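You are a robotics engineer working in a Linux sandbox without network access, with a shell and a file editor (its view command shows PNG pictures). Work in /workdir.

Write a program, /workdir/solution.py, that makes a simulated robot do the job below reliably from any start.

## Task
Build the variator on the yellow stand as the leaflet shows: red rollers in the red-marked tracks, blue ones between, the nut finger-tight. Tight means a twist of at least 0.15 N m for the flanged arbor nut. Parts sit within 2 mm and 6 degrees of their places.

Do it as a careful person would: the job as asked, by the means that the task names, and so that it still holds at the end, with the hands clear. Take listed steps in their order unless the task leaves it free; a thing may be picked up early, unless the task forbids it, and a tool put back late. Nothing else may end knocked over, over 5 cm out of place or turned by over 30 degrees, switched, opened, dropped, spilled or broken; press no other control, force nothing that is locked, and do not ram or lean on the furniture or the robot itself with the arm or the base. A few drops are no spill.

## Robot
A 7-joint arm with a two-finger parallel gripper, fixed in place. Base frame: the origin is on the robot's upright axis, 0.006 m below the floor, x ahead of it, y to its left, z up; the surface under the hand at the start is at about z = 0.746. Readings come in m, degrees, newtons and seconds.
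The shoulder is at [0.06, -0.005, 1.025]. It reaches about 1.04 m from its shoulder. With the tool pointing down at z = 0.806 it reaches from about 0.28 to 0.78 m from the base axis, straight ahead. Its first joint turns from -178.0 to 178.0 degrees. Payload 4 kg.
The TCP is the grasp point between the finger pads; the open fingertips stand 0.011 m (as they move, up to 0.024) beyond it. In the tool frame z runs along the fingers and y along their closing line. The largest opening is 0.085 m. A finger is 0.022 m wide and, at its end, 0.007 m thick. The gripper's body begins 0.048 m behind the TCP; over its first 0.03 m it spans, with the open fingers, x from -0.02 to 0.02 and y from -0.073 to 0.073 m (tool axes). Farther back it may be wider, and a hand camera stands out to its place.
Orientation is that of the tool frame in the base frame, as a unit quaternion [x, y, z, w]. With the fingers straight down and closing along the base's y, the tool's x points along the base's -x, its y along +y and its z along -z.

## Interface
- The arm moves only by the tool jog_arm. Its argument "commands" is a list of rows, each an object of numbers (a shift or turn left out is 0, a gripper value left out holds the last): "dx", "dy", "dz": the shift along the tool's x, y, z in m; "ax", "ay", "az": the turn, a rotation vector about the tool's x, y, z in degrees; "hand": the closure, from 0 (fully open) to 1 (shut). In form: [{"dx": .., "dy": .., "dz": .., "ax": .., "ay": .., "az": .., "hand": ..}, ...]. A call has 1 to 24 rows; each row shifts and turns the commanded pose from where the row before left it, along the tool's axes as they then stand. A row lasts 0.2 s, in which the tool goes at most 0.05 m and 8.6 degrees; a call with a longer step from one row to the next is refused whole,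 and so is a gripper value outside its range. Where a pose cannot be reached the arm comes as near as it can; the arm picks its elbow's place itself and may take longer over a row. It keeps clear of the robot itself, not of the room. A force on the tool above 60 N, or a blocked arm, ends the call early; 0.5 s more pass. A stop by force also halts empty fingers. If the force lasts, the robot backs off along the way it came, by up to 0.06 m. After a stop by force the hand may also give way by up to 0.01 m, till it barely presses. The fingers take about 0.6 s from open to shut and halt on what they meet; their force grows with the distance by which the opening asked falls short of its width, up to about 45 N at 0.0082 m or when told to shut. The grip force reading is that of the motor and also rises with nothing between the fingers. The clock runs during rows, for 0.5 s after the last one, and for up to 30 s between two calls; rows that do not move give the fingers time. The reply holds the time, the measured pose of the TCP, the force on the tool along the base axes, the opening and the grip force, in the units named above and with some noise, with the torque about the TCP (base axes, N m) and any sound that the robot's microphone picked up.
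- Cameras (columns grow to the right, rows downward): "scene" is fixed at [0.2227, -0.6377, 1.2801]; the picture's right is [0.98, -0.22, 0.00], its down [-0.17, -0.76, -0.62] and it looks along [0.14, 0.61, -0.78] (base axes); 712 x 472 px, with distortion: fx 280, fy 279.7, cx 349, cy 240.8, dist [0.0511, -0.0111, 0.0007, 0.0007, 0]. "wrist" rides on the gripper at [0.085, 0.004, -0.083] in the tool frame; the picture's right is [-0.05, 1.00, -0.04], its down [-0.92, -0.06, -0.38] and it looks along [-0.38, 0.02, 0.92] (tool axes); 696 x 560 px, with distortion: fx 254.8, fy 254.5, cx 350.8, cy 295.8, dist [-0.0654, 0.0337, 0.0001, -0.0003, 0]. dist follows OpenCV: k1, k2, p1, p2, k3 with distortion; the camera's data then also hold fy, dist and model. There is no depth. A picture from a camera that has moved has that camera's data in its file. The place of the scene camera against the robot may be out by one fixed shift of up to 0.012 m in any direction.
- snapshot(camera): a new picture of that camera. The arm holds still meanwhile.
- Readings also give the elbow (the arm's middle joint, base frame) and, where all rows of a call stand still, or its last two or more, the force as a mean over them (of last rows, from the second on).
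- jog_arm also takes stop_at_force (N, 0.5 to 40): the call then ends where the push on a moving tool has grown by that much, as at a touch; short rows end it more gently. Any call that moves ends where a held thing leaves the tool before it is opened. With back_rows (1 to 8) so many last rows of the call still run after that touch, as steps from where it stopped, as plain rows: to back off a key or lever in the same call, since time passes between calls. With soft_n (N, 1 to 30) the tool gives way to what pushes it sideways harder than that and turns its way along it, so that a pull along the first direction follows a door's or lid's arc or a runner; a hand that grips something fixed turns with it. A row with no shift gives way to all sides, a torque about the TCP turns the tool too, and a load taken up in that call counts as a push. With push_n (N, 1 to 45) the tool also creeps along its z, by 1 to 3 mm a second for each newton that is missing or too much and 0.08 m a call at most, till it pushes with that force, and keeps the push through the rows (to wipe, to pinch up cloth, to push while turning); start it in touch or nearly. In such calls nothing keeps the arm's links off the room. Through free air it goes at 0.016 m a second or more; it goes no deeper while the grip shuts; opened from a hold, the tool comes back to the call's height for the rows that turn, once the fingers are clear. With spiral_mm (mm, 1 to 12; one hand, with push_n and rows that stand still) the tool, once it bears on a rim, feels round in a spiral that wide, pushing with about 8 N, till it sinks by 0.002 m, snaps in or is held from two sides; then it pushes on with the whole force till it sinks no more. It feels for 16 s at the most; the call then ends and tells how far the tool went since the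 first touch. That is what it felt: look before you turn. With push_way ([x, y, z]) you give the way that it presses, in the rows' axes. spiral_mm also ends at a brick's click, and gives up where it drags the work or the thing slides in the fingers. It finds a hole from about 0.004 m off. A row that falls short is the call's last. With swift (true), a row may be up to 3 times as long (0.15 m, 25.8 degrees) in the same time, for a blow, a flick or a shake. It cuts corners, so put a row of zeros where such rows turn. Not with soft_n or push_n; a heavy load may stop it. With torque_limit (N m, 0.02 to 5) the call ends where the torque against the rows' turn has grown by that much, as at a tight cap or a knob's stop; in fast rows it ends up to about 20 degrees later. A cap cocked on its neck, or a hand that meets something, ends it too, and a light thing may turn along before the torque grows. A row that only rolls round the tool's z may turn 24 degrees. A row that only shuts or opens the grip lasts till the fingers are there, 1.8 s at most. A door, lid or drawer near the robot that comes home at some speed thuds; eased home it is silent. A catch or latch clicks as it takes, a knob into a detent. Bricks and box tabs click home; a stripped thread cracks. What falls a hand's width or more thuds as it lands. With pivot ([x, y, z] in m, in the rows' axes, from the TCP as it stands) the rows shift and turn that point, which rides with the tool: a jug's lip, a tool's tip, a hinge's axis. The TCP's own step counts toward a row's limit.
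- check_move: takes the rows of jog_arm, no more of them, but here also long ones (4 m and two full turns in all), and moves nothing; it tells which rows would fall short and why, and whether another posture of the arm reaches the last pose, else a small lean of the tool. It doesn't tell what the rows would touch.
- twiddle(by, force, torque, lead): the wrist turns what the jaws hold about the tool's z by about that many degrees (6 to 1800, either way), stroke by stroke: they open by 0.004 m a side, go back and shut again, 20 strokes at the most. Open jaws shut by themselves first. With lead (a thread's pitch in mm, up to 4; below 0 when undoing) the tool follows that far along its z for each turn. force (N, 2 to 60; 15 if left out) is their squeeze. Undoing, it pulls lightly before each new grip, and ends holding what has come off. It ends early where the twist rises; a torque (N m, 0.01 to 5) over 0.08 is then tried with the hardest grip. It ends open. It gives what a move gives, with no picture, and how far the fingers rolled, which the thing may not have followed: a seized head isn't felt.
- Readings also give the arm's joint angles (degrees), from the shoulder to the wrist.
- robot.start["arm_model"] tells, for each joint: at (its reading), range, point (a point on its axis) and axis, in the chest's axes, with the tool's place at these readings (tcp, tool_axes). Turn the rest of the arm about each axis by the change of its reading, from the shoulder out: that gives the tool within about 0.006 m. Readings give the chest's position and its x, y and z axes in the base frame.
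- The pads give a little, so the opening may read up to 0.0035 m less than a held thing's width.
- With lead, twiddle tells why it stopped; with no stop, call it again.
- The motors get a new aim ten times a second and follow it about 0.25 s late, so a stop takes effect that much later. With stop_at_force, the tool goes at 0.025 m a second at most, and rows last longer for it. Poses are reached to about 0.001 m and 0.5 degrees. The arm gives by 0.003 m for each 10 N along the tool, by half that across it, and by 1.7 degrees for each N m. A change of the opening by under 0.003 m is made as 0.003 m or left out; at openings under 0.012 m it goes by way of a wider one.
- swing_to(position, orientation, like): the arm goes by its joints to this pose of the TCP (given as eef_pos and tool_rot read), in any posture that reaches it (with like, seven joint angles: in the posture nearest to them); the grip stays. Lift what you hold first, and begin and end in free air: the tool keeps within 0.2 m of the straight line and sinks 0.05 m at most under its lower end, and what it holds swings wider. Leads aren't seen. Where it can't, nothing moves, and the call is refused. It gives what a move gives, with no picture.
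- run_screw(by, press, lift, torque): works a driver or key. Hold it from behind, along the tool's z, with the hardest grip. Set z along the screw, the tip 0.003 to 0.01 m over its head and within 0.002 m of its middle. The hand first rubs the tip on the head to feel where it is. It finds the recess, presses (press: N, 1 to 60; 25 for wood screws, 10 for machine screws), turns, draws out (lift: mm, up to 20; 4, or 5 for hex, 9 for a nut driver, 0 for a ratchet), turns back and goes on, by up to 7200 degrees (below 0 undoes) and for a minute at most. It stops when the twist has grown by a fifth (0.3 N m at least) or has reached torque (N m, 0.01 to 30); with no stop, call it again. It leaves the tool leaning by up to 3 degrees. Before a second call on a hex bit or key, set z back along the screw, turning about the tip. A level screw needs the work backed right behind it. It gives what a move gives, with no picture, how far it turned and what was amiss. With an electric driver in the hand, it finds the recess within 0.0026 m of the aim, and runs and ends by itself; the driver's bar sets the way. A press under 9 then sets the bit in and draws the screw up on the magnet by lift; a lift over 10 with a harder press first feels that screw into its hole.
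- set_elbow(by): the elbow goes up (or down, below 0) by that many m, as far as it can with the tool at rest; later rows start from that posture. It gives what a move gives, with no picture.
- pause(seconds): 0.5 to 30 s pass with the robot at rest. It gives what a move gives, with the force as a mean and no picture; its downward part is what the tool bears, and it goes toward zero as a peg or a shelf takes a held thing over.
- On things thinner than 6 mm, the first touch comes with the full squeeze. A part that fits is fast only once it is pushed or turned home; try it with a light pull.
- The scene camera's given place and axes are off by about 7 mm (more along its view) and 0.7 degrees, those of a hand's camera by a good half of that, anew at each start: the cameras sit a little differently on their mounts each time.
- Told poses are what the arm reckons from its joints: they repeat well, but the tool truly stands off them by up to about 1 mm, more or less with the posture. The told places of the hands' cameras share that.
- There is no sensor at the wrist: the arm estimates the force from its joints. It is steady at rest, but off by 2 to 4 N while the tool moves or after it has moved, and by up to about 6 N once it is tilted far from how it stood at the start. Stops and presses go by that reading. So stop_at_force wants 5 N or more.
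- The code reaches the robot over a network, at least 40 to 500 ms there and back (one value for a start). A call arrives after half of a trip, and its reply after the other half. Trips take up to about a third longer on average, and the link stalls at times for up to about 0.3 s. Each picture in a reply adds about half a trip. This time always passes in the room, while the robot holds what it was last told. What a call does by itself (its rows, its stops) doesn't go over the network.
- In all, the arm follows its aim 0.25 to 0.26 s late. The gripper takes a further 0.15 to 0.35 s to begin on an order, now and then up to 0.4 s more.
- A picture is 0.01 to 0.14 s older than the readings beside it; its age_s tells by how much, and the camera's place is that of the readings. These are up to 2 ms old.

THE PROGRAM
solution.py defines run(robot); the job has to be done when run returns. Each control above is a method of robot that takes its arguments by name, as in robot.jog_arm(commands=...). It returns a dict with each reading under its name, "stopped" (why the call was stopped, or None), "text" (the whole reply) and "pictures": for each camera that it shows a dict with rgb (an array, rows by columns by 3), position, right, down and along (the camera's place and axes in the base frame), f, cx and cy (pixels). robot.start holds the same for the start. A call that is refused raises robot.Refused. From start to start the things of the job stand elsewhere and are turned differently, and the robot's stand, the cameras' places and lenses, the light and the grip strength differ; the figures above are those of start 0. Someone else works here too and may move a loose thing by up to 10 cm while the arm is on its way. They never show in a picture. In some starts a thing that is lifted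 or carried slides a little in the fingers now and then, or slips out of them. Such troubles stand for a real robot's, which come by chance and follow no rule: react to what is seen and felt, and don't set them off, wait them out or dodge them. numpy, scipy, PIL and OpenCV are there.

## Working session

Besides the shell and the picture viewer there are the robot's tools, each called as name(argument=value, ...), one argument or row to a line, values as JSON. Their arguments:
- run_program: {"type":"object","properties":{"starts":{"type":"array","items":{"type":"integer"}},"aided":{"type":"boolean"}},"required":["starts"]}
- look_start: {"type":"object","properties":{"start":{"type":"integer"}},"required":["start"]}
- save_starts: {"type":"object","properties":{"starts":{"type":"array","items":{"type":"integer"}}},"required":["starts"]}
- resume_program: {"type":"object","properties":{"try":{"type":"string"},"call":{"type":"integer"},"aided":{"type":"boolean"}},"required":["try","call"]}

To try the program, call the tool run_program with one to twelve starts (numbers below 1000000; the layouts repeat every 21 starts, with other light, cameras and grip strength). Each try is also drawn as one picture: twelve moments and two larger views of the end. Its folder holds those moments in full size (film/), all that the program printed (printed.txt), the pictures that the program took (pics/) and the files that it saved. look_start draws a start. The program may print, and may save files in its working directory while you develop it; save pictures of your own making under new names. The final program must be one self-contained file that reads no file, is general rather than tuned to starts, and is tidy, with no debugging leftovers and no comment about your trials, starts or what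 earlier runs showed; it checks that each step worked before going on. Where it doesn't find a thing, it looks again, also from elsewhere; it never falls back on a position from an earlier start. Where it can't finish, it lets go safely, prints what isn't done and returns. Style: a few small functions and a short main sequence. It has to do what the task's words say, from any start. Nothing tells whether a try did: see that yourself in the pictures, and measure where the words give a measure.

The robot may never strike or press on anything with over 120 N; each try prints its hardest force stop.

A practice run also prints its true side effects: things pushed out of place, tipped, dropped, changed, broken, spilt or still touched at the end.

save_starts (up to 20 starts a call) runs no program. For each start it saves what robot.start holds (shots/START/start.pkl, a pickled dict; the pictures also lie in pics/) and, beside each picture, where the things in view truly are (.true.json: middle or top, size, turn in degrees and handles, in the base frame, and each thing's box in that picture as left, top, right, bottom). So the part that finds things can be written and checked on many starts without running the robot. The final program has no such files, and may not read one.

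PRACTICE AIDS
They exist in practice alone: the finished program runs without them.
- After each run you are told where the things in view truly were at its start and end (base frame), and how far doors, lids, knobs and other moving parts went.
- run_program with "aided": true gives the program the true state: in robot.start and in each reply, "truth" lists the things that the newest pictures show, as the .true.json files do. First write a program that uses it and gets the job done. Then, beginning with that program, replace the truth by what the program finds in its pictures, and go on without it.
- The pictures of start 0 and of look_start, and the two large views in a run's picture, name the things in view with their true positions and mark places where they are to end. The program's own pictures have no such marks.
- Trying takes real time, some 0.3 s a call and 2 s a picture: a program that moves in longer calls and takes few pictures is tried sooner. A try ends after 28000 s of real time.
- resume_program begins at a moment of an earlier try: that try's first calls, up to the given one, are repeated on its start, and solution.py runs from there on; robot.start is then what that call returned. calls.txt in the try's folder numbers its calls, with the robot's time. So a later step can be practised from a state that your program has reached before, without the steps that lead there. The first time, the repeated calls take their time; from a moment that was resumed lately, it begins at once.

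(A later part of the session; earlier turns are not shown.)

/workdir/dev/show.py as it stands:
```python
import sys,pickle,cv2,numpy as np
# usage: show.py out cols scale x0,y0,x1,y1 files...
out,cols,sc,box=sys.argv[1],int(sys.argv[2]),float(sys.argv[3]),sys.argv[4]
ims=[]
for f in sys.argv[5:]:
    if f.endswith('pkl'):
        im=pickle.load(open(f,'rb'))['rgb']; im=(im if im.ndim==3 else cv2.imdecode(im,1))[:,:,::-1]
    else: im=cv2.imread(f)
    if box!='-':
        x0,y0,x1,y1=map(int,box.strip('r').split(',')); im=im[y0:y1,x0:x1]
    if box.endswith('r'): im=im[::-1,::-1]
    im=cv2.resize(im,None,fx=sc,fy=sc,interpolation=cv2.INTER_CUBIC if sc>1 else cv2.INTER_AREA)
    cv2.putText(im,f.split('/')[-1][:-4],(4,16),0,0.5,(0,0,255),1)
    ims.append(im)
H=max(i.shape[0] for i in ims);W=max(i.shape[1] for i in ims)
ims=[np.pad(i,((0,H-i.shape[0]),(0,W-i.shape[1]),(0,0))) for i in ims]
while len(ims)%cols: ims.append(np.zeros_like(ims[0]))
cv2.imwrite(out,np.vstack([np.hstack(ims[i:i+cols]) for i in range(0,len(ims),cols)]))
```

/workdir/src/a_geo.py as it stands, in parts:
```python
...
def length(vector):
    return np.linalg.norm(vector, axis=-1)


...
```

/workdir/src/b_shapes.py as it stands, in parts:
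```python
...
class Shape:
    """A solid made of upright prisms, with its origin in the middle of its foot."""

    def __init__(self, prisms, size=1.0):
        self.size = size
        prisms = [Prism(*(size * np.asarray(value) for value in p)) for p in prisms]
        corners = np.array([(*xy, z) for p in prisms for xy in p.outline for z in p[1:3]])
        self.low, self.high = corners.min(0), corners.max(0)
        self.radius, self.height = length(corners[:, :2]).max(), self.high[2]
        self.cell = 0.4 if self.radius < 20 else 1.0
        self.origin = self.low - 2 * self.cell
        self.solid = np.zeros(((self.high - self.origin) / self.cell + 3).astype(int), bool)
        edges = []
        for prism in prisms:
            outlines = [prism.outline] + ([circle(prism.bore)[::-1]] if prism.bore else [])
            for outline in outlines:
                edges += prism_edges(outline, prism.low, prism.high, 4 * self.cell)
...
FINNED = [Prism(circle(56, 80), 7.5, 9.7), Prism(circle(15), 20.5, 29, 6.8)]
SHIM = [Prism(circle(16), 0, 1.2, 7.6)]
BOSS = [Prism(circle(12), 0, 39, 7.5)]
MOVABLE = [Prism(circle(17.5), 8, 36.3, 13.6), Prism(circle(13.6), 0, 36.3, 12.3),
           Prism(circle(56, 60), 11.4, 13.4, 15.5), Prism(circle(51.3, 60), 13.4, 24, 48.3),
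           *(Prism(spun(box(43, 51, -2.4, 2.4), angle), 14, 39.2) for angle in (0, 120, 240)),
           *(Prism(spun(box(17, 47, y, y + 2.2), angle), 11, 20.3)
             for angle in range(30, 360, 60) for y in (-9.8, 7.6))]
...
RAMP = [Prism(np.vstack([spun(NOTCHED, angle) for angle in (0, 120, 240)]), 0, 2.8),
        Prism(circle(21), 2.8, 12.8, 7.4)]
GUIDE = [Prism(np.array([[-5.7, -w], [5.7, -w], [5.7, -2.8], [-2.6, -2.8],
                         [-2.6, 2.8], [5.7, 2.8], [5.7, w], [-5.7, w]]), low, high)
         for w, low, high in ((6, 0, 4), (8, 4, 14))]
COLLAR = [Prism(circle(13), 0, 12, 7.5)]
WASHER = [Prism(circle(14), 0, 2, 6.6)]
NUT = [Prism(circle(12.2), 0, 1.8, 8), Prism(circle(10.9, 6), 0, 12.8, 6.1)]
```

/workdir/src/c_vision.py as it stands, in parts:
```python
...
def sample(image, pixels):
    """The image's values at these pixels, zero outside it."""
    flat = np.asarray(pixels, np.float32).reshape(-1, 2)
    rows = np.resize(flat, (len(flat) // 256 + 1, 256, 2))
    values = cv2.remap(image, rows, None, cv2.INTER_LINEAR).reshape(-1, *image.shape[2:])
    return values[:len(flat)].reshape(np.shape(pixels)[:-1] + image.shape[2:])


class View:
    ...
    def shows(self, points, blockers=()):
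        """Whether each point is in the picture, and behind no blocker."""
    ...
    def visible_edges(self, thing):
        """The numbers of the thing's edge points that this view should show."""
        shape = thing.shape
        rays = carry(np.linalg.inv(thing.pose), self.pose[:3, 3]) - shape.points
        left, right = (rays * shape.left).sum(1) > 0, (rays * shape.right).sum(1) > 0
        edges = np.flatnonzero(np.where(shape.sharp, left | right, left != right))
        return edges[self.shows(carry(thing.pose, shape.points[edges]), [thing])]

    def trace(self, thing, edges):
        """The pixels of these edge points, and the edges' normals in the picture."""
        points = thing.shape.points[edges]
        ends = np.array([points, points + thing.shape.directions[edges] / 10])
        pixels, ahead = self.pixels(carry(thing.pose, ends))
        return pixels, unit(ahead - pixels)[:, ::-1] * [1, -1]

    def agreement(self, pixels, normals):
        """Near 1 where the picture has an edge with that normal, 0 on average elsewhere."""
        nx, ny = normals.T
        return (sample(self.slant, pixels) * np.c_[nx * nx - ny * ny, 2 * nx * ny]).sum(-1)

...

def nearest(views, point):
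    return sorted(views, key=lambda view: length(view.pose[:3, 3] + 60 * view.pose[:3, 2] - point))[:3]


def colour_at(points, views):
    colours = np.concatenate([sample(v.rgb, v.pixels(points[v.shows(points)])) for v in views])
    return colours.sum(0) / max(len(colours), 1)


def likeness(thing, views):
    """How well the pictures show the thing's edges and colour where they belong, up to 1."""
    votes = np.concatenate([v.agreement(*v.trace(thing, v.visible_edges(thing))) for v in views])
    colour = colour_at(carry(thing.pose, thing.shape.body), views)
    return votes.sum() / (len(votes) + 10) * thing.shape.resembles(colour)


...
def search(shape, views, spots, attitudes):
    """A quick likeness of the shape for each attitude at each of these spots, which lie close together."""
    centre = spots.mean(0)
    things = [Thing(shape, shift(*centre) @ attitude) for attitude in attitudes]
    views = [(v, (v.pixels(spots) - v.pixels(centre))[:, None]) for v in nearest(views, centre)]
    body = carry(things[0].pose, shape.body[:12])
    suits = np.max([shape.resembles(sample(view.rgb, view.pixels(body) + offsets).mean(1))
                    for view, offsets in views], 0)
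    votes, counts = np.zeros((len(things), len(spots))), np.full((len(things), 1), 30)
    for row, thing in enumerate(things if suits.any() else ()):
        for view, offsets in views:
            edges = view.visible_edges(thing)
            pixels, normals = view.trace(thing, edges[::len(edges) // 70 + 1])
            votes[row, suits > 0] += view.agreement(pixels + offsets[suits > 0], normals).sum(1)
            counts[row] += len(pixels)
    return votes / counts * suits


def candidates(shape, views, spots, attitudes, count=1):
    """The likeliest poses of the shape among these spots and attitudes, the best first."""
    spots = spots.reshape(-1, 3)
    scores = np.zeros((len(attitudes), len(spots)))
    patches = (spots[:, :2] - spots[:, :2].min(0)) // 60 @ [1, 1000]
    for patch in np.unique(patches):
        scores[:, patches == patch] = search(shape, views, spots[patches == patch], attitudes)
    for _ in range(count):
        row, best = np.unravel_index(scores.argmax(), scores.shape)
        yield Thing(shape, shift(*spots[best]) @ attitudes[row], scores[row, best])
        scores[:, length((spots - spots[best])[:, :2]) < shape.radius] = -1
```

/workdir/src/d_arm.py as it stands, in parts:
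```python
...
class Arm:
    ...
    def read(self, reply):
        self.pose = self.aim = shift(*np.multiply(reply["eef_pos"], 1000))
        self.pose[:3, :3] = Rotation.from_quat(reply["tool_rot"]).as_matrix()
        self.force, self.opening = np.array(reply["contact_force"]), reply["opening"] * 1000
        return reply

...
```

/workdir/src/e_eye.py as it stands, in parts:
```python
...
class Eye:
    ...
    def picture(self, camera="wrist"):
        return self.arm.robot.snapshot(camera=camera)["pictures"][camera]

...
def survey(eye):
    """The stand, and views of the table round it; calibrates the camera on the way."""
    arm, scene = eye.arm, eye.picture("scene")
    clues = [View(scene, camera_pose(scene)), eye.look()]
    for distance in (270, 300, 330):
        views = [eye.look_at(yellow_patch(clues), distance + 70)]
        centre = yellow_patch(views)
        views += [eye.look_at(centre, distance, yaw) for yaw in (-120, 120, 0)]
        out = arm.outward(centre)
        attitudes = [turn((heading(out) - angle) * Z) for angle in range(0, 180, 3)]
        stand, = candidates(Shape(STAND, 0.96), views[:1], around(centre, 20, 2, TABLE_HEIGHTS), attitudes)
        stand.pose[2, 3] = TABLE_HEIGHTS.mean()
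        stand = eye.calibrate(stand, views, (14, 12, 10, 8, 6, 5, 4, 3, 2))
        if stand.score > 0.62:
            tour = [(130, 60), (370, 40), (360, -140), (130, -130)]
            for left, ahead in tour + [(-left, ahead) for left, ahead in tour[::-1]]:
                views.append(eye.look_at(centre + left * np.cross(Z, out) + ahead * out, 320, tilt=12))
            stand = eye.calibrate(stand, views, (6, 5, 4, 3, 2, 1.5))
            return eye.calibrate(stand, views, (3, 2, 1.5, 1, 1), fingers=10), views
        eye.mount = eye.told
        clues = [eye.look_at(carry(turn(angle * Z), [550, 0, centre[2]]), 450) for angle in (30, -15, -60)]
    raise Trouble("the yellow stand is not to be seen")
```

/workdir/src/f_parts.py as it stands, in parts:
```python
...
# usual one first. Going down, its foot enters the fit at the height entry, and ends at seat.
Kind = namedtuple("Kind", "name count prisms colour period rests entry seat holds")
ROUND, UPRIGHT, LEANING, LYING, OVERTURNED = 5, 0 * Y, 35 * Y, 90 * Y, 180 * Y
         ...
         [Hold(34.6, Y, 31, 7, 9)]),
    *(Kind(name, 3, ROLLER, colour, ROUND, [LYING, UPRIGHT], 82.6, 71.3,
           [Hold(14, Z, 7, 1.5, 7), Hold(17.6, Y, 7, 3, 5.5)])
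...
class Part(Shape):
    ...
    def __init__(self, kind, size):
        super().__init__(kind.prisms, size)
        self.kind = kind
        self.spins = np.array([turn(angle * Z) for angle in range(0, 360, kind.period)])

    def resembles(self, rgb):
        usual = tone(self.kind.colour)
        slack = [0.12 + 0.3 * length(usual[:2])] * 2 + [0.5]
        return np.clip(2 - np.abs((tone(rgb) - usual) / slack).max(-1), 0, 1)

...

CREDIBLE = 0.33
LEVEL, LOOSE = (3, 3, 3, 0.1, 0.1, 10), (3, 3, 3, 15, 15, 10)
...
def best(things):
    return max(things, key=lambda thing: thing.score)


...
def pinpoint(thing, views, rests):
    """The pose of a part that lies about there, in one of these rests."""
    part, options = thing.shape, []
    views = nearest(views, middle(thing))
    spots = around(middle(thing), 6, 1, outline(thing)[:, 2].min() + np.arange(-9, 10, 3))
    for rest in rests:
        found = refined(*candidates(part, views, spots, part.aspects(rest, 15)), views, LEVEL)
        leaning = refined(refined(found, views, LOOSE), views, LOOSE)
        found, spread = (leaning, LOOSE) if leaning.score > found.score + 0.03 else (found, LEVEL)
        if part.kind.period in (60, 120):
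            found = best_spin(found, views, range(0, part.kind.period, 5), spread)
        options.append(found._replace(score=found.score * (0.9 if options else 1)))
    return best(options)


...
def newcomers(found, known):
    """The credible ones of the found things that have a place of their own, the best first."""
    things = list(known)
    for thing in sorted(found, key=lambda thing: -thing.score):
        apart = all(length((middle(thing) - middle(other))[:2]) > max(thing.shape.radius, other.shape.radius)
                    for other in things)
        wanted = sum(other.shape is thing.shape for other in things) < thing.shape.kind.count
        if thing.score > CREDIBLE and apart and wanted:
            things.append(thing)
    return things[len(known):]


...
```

View /workdir/tmp/a.png

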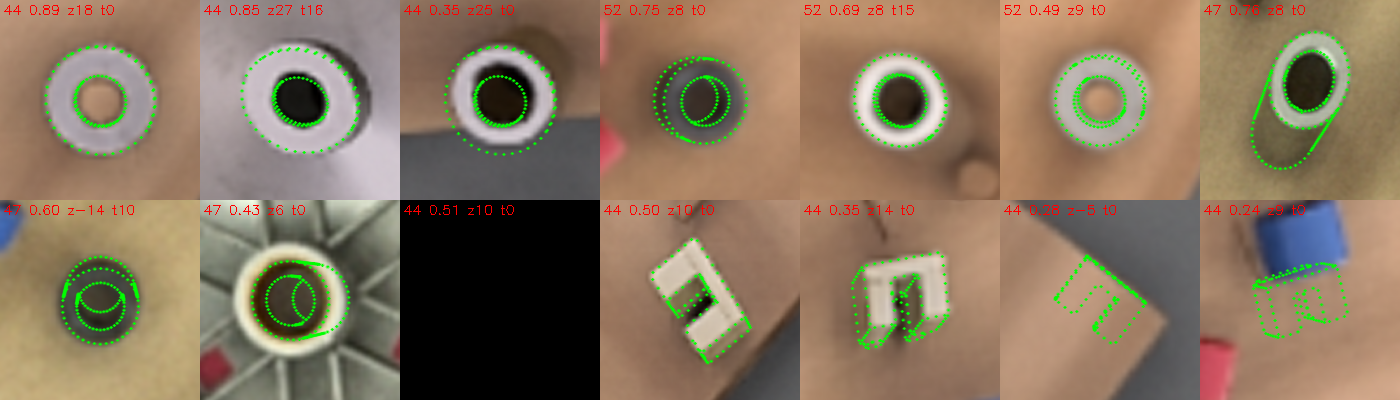

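```bash
cd /workdir && python3 - <<'E'
import re
s=open('src/c_vision.py').read()
a=s.index('def nearest'); b=s.index('def colour_at')
s=s[:a]+'''def nearest(views, point):
    """The few views that show the point best."""
    return sorted(views, key=lambda v: (not v.shows(point[None])[0], length(v.pose[:3, 3] - point)))[:4]


'''+s[b:]
s=s.replace("return votes.sum() / (len(votes) + 10) * thing.shape.resembles(colour)","return votes.sum() / (len(votes) + 10) / thing.shape.clarity * thing.shape.resembles(colour)")
s=s.replace("where they belong, up to 1.","where they belong; about 1 is usual.")
open('src/c_vision.py','w').write(s)
s=open('src/b_shapes.py').read()
s=s.replace('''    """A solid made of upright prisms, with its origin in the middle of its foot."""

    def __init__(self, prisms, size=1.0):
        self.size = size
''','''    """A solid made of upright prisms, with its origin in the middle of its foot.

    clarity is the share of its edges that stand out in a picture.
    """

    def __init__(self, prisms, size=1.0, clarity=0.8):
        self.size, self.clarity = size, clarity
''')
open('src/b_shapes.py','w').write(s)
s=open('src/e_eye.py').read()
s=s.replace("stand.score > 0.62","stand.score > 0.8")
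open('src/e_eye.py','w').write(s)
s=open('src/f_parts.py').read()
for n,c in dict(FINNED=.8,SHIM=.85,BOSS=.75,MOVABLE=.65,RAMP=.65,GUIDE=.55,COLLAR=.7,WASHER=.85,NUT=.6).items():
    s=re.sub(n+r', (\([\d, ]*\)),',n+r', \1, '+str(c)+',',s)
s=s.replace("ROLLER, colour, ROUND","ROLLER, colour, 0.65, ROUND").replace("prisms colour period","prisms colour clarity period").replace("super().__init__(kind.prisms, size)","super().__init__(kind.prisms, size, kind.clarity)")
s=s.replace("CREDIBLE = 0.33","CREDIBLE = 0.62").replace("found.score + 0.03","found.score + 0.08")
s=s.replace("key=lambda thing: -thing.score):","key=lambda thing: -thing.score - thing.shape.radius / 200):").replace("own, the best first.","own; large ones go first.")
open('src/f_parts.py','w').write(s)
E
export OMP_NUM_THREADS=1 OPENBLAS_NUM_THREADS=1; (python3 tmp/det.py runs/016_start4[47] > tmp/o1 2>&1 & python3 tmp/det.py runs/016_start5[23] > tmp/o2 2>&1; wait); cat tmp/o1 tmp/o2
```

```text
runs/016_start44 leaf 2s [][  66. -125.    0.] 5 5 5 10 20 27 6 31 5 5 6
    finn 1.04 (.41) | shim 1.04 (.49) | boss 1.11 (.44) | mova 1.09 (.31) | red  1.07 1.06 1.01 (.58) | blue 1.11 1.10 1.05 (.60) | ramp 1.06 (.54) | slid 1.00 .86 .82 (.56) | coll 1.04 (.74) | wash 1.05 (.40) | nut 1.02 (.66) 0s
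runs/016_start47 leaf 2s [(array([ -5.,  95., 133.]), 0)][ -35. -191.    0.] 6 5 5 11 14 31 7 38 6 6 6
    finn 1.01/t6:7 (.80) | shim .98 (.49) | boss 1.02 (.57) | mova 1.03 (.32) | red  .97 .95 .89 (.43) | blue .98 .92 .80 (.38) | ramp .89 (.40) | slid .86 .85 .81 (.44) | coll 1.07 (.77) | wash .90 (.36) | nut .95 (.62) 0s
runs/016_start52 leaf 2s [][ -37. -240.    0.] 6 6 6 11 23 33 6 38 6 6 7
    finn 1.01 (.75) | shim 1.02 (.36) | boss .95 (.52) | mova 1.02 (.32) | red  .95 .92 .89 (.49) | blue 1.02 1.00 .90 (.46) | ramp .99 (.52) | slid 1.15 1.07 1.05 (.48) | coll 1.08 (.69) | wash 1.04 (.52) | nut .81 (.71) 0s
runs/016_start53 leaf 2s [][  12. -151.    0.] 6 6 5 11 16 31 7 37 6 5 7
    finn 1.00 (.83) | shim 1.00 (.56) | boss 1.07 (.52) | mova 1.02 (.32) | red  .99 .97 .93 (.47) | blue 1.10 1.04 .94 (.15) | ramp 1.02 (.46) | slid 1.16 .78 .73 (.50) | coll 1.10 (.58) | wash 1.05 (.75) | nut 1.02!red w56 (.68) 0s
```

```bash
cd /workdir && python3 - <<'E'
s=open('src/c_vision.py').read()
a=s.index('    suits = np.max('); b=s.index('def candidates')
s=s[:a]+'''    suits = shape.resembles(np.median([sample(view.rgb, view.pixels(body) + offsets).mean(1)
                                       for view, offsets in views], 0))
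    votes, counts = np.zeros((len(things), len(spots))), np.full((len(things), 1), 30)
    likely = suits > 0.5
    for row, thing in enumerate(things if likely.any() else ()):
        for view, offsets in views:
            edges = view.visible_edges(thing)
            pixels, normals = view.trace(thing, edges[::len(edges) // 70 + 1])
            votes[row, likely] += view.agreement(pixels + offsets[likely], normals).sum(1)
            counts[row] += len(pixels)
    return votes / counts * suits


'''+s[b:]
a=s.index('def nearest'); b=s.index('def colour_at')
s=s[:a]+'''def nearest(views, point):
    """The few views that show the point best."""
    showing = [view for view in views if view.shows(point[None])[0]]
    return sorted(showing or views, key=lambda view: length(view.pose[:3, 3] - point))[:4]


'''+s[b:]
open('src/c_vision.py','w').write(s)
E
export OMP_NUM_THREADS=1 OPENBLAS_NUM_THREADS=1; (python3 tmp/det.py runs/016_start4[37] > tmp/o1 2>&1 & python3 tmp/det.py runs/016_start5[13] > tmp/o2 2>&1; wait); cat tmp/o1 tmp/o2 | cut -c1-290; python3 dev/show.py tmp/a.png 3 3 300,150,470,330 runs/013_start0/film/*.png; ls runs/013_start0/film; python3 -c "
import cv2; print(cv2.imread('runs/013_start0/film.png').shape)"
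```

```text
runs/016_start43 leaf 2s [(array([ -8.,  94., 132.]), 1)][ -26. -141.    0.] 5 5 5 11 5 5 6 37 4 5 4
    finn 1.02 (.84) | shim .99 (.57) | boss .96 (.80) | mova 1.06 (.26) | red  .96 .94 .90 (.41) | blue 1.10 1.05 1.04 (.00) | ramp 1.05 (.59) | slid .99 .90 .87 (.49) | coll 1.06 (.50) | wash 1.02 (.79) | nut .97 (.63) 0s
runs/016_start47 leaf 2s [(array([ -5.,  95., 133.]), 0)][ -35. -191.    0.] 5 4 5 10 5 4 5 31 5 4 6
    finn 1.01/t6:7 (.80) | shim .98 (.49) | boss 1.02 (.57) | mova 1.03 (.32) | red  .97 .95 .89 (.54) | blue .98 .92 .80 (.40) | ramp .89 (.39) | slid .86 .85 .81 (.44) | coll 1.07 (.77) | wash .90 (.46) | nut .95 (.62) 0s
runs/016_start51 leaf 2s [][  -0. -122.    0.] 5 3 5 11 5 8 6 26 5 3 4
    finn 1.00 (.84) | shim .98 (.46) | boss 1.02 (.55) | mova 1.01 (.31) | red  .99 .96 .93 (.43) | blue 1.05 1.01 .99 (.25) | ramp .99 (.53) | slid 1.02 .88 .85 (.42) | coll 1.07 (.61) | wash 1.05 (.47) | nut .98!blue 58 (.67) 0s
runs/016_start53 leaf 2s [][  12. -151.    0.] 5 5 5 11 5 4 5 34 5 4 6
    finn 1.00 (.83) | shim 1.00 (.56) | boss 1.07 (.52) | mova 1.02 (.32) | red  .99 .97 .93 (.47) | blue 1.10 1.04 .94 (.00) | ramp 1.02 (.46) | slid 1.16 .78 .73 (.51) | coll 1.10 (.58) | wash 1.05 (.75) | nut 1.02!red w56 (.68) 0s
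00_172s.png
01_181s.png
02_203s.png
03_214s.png
04_238s.png
05_251s.png
06_279s.png
07_294s.png
08_328s.png
09_345s.png
10_383s.png
11_384s.png
(1000, 1280, 3)
```

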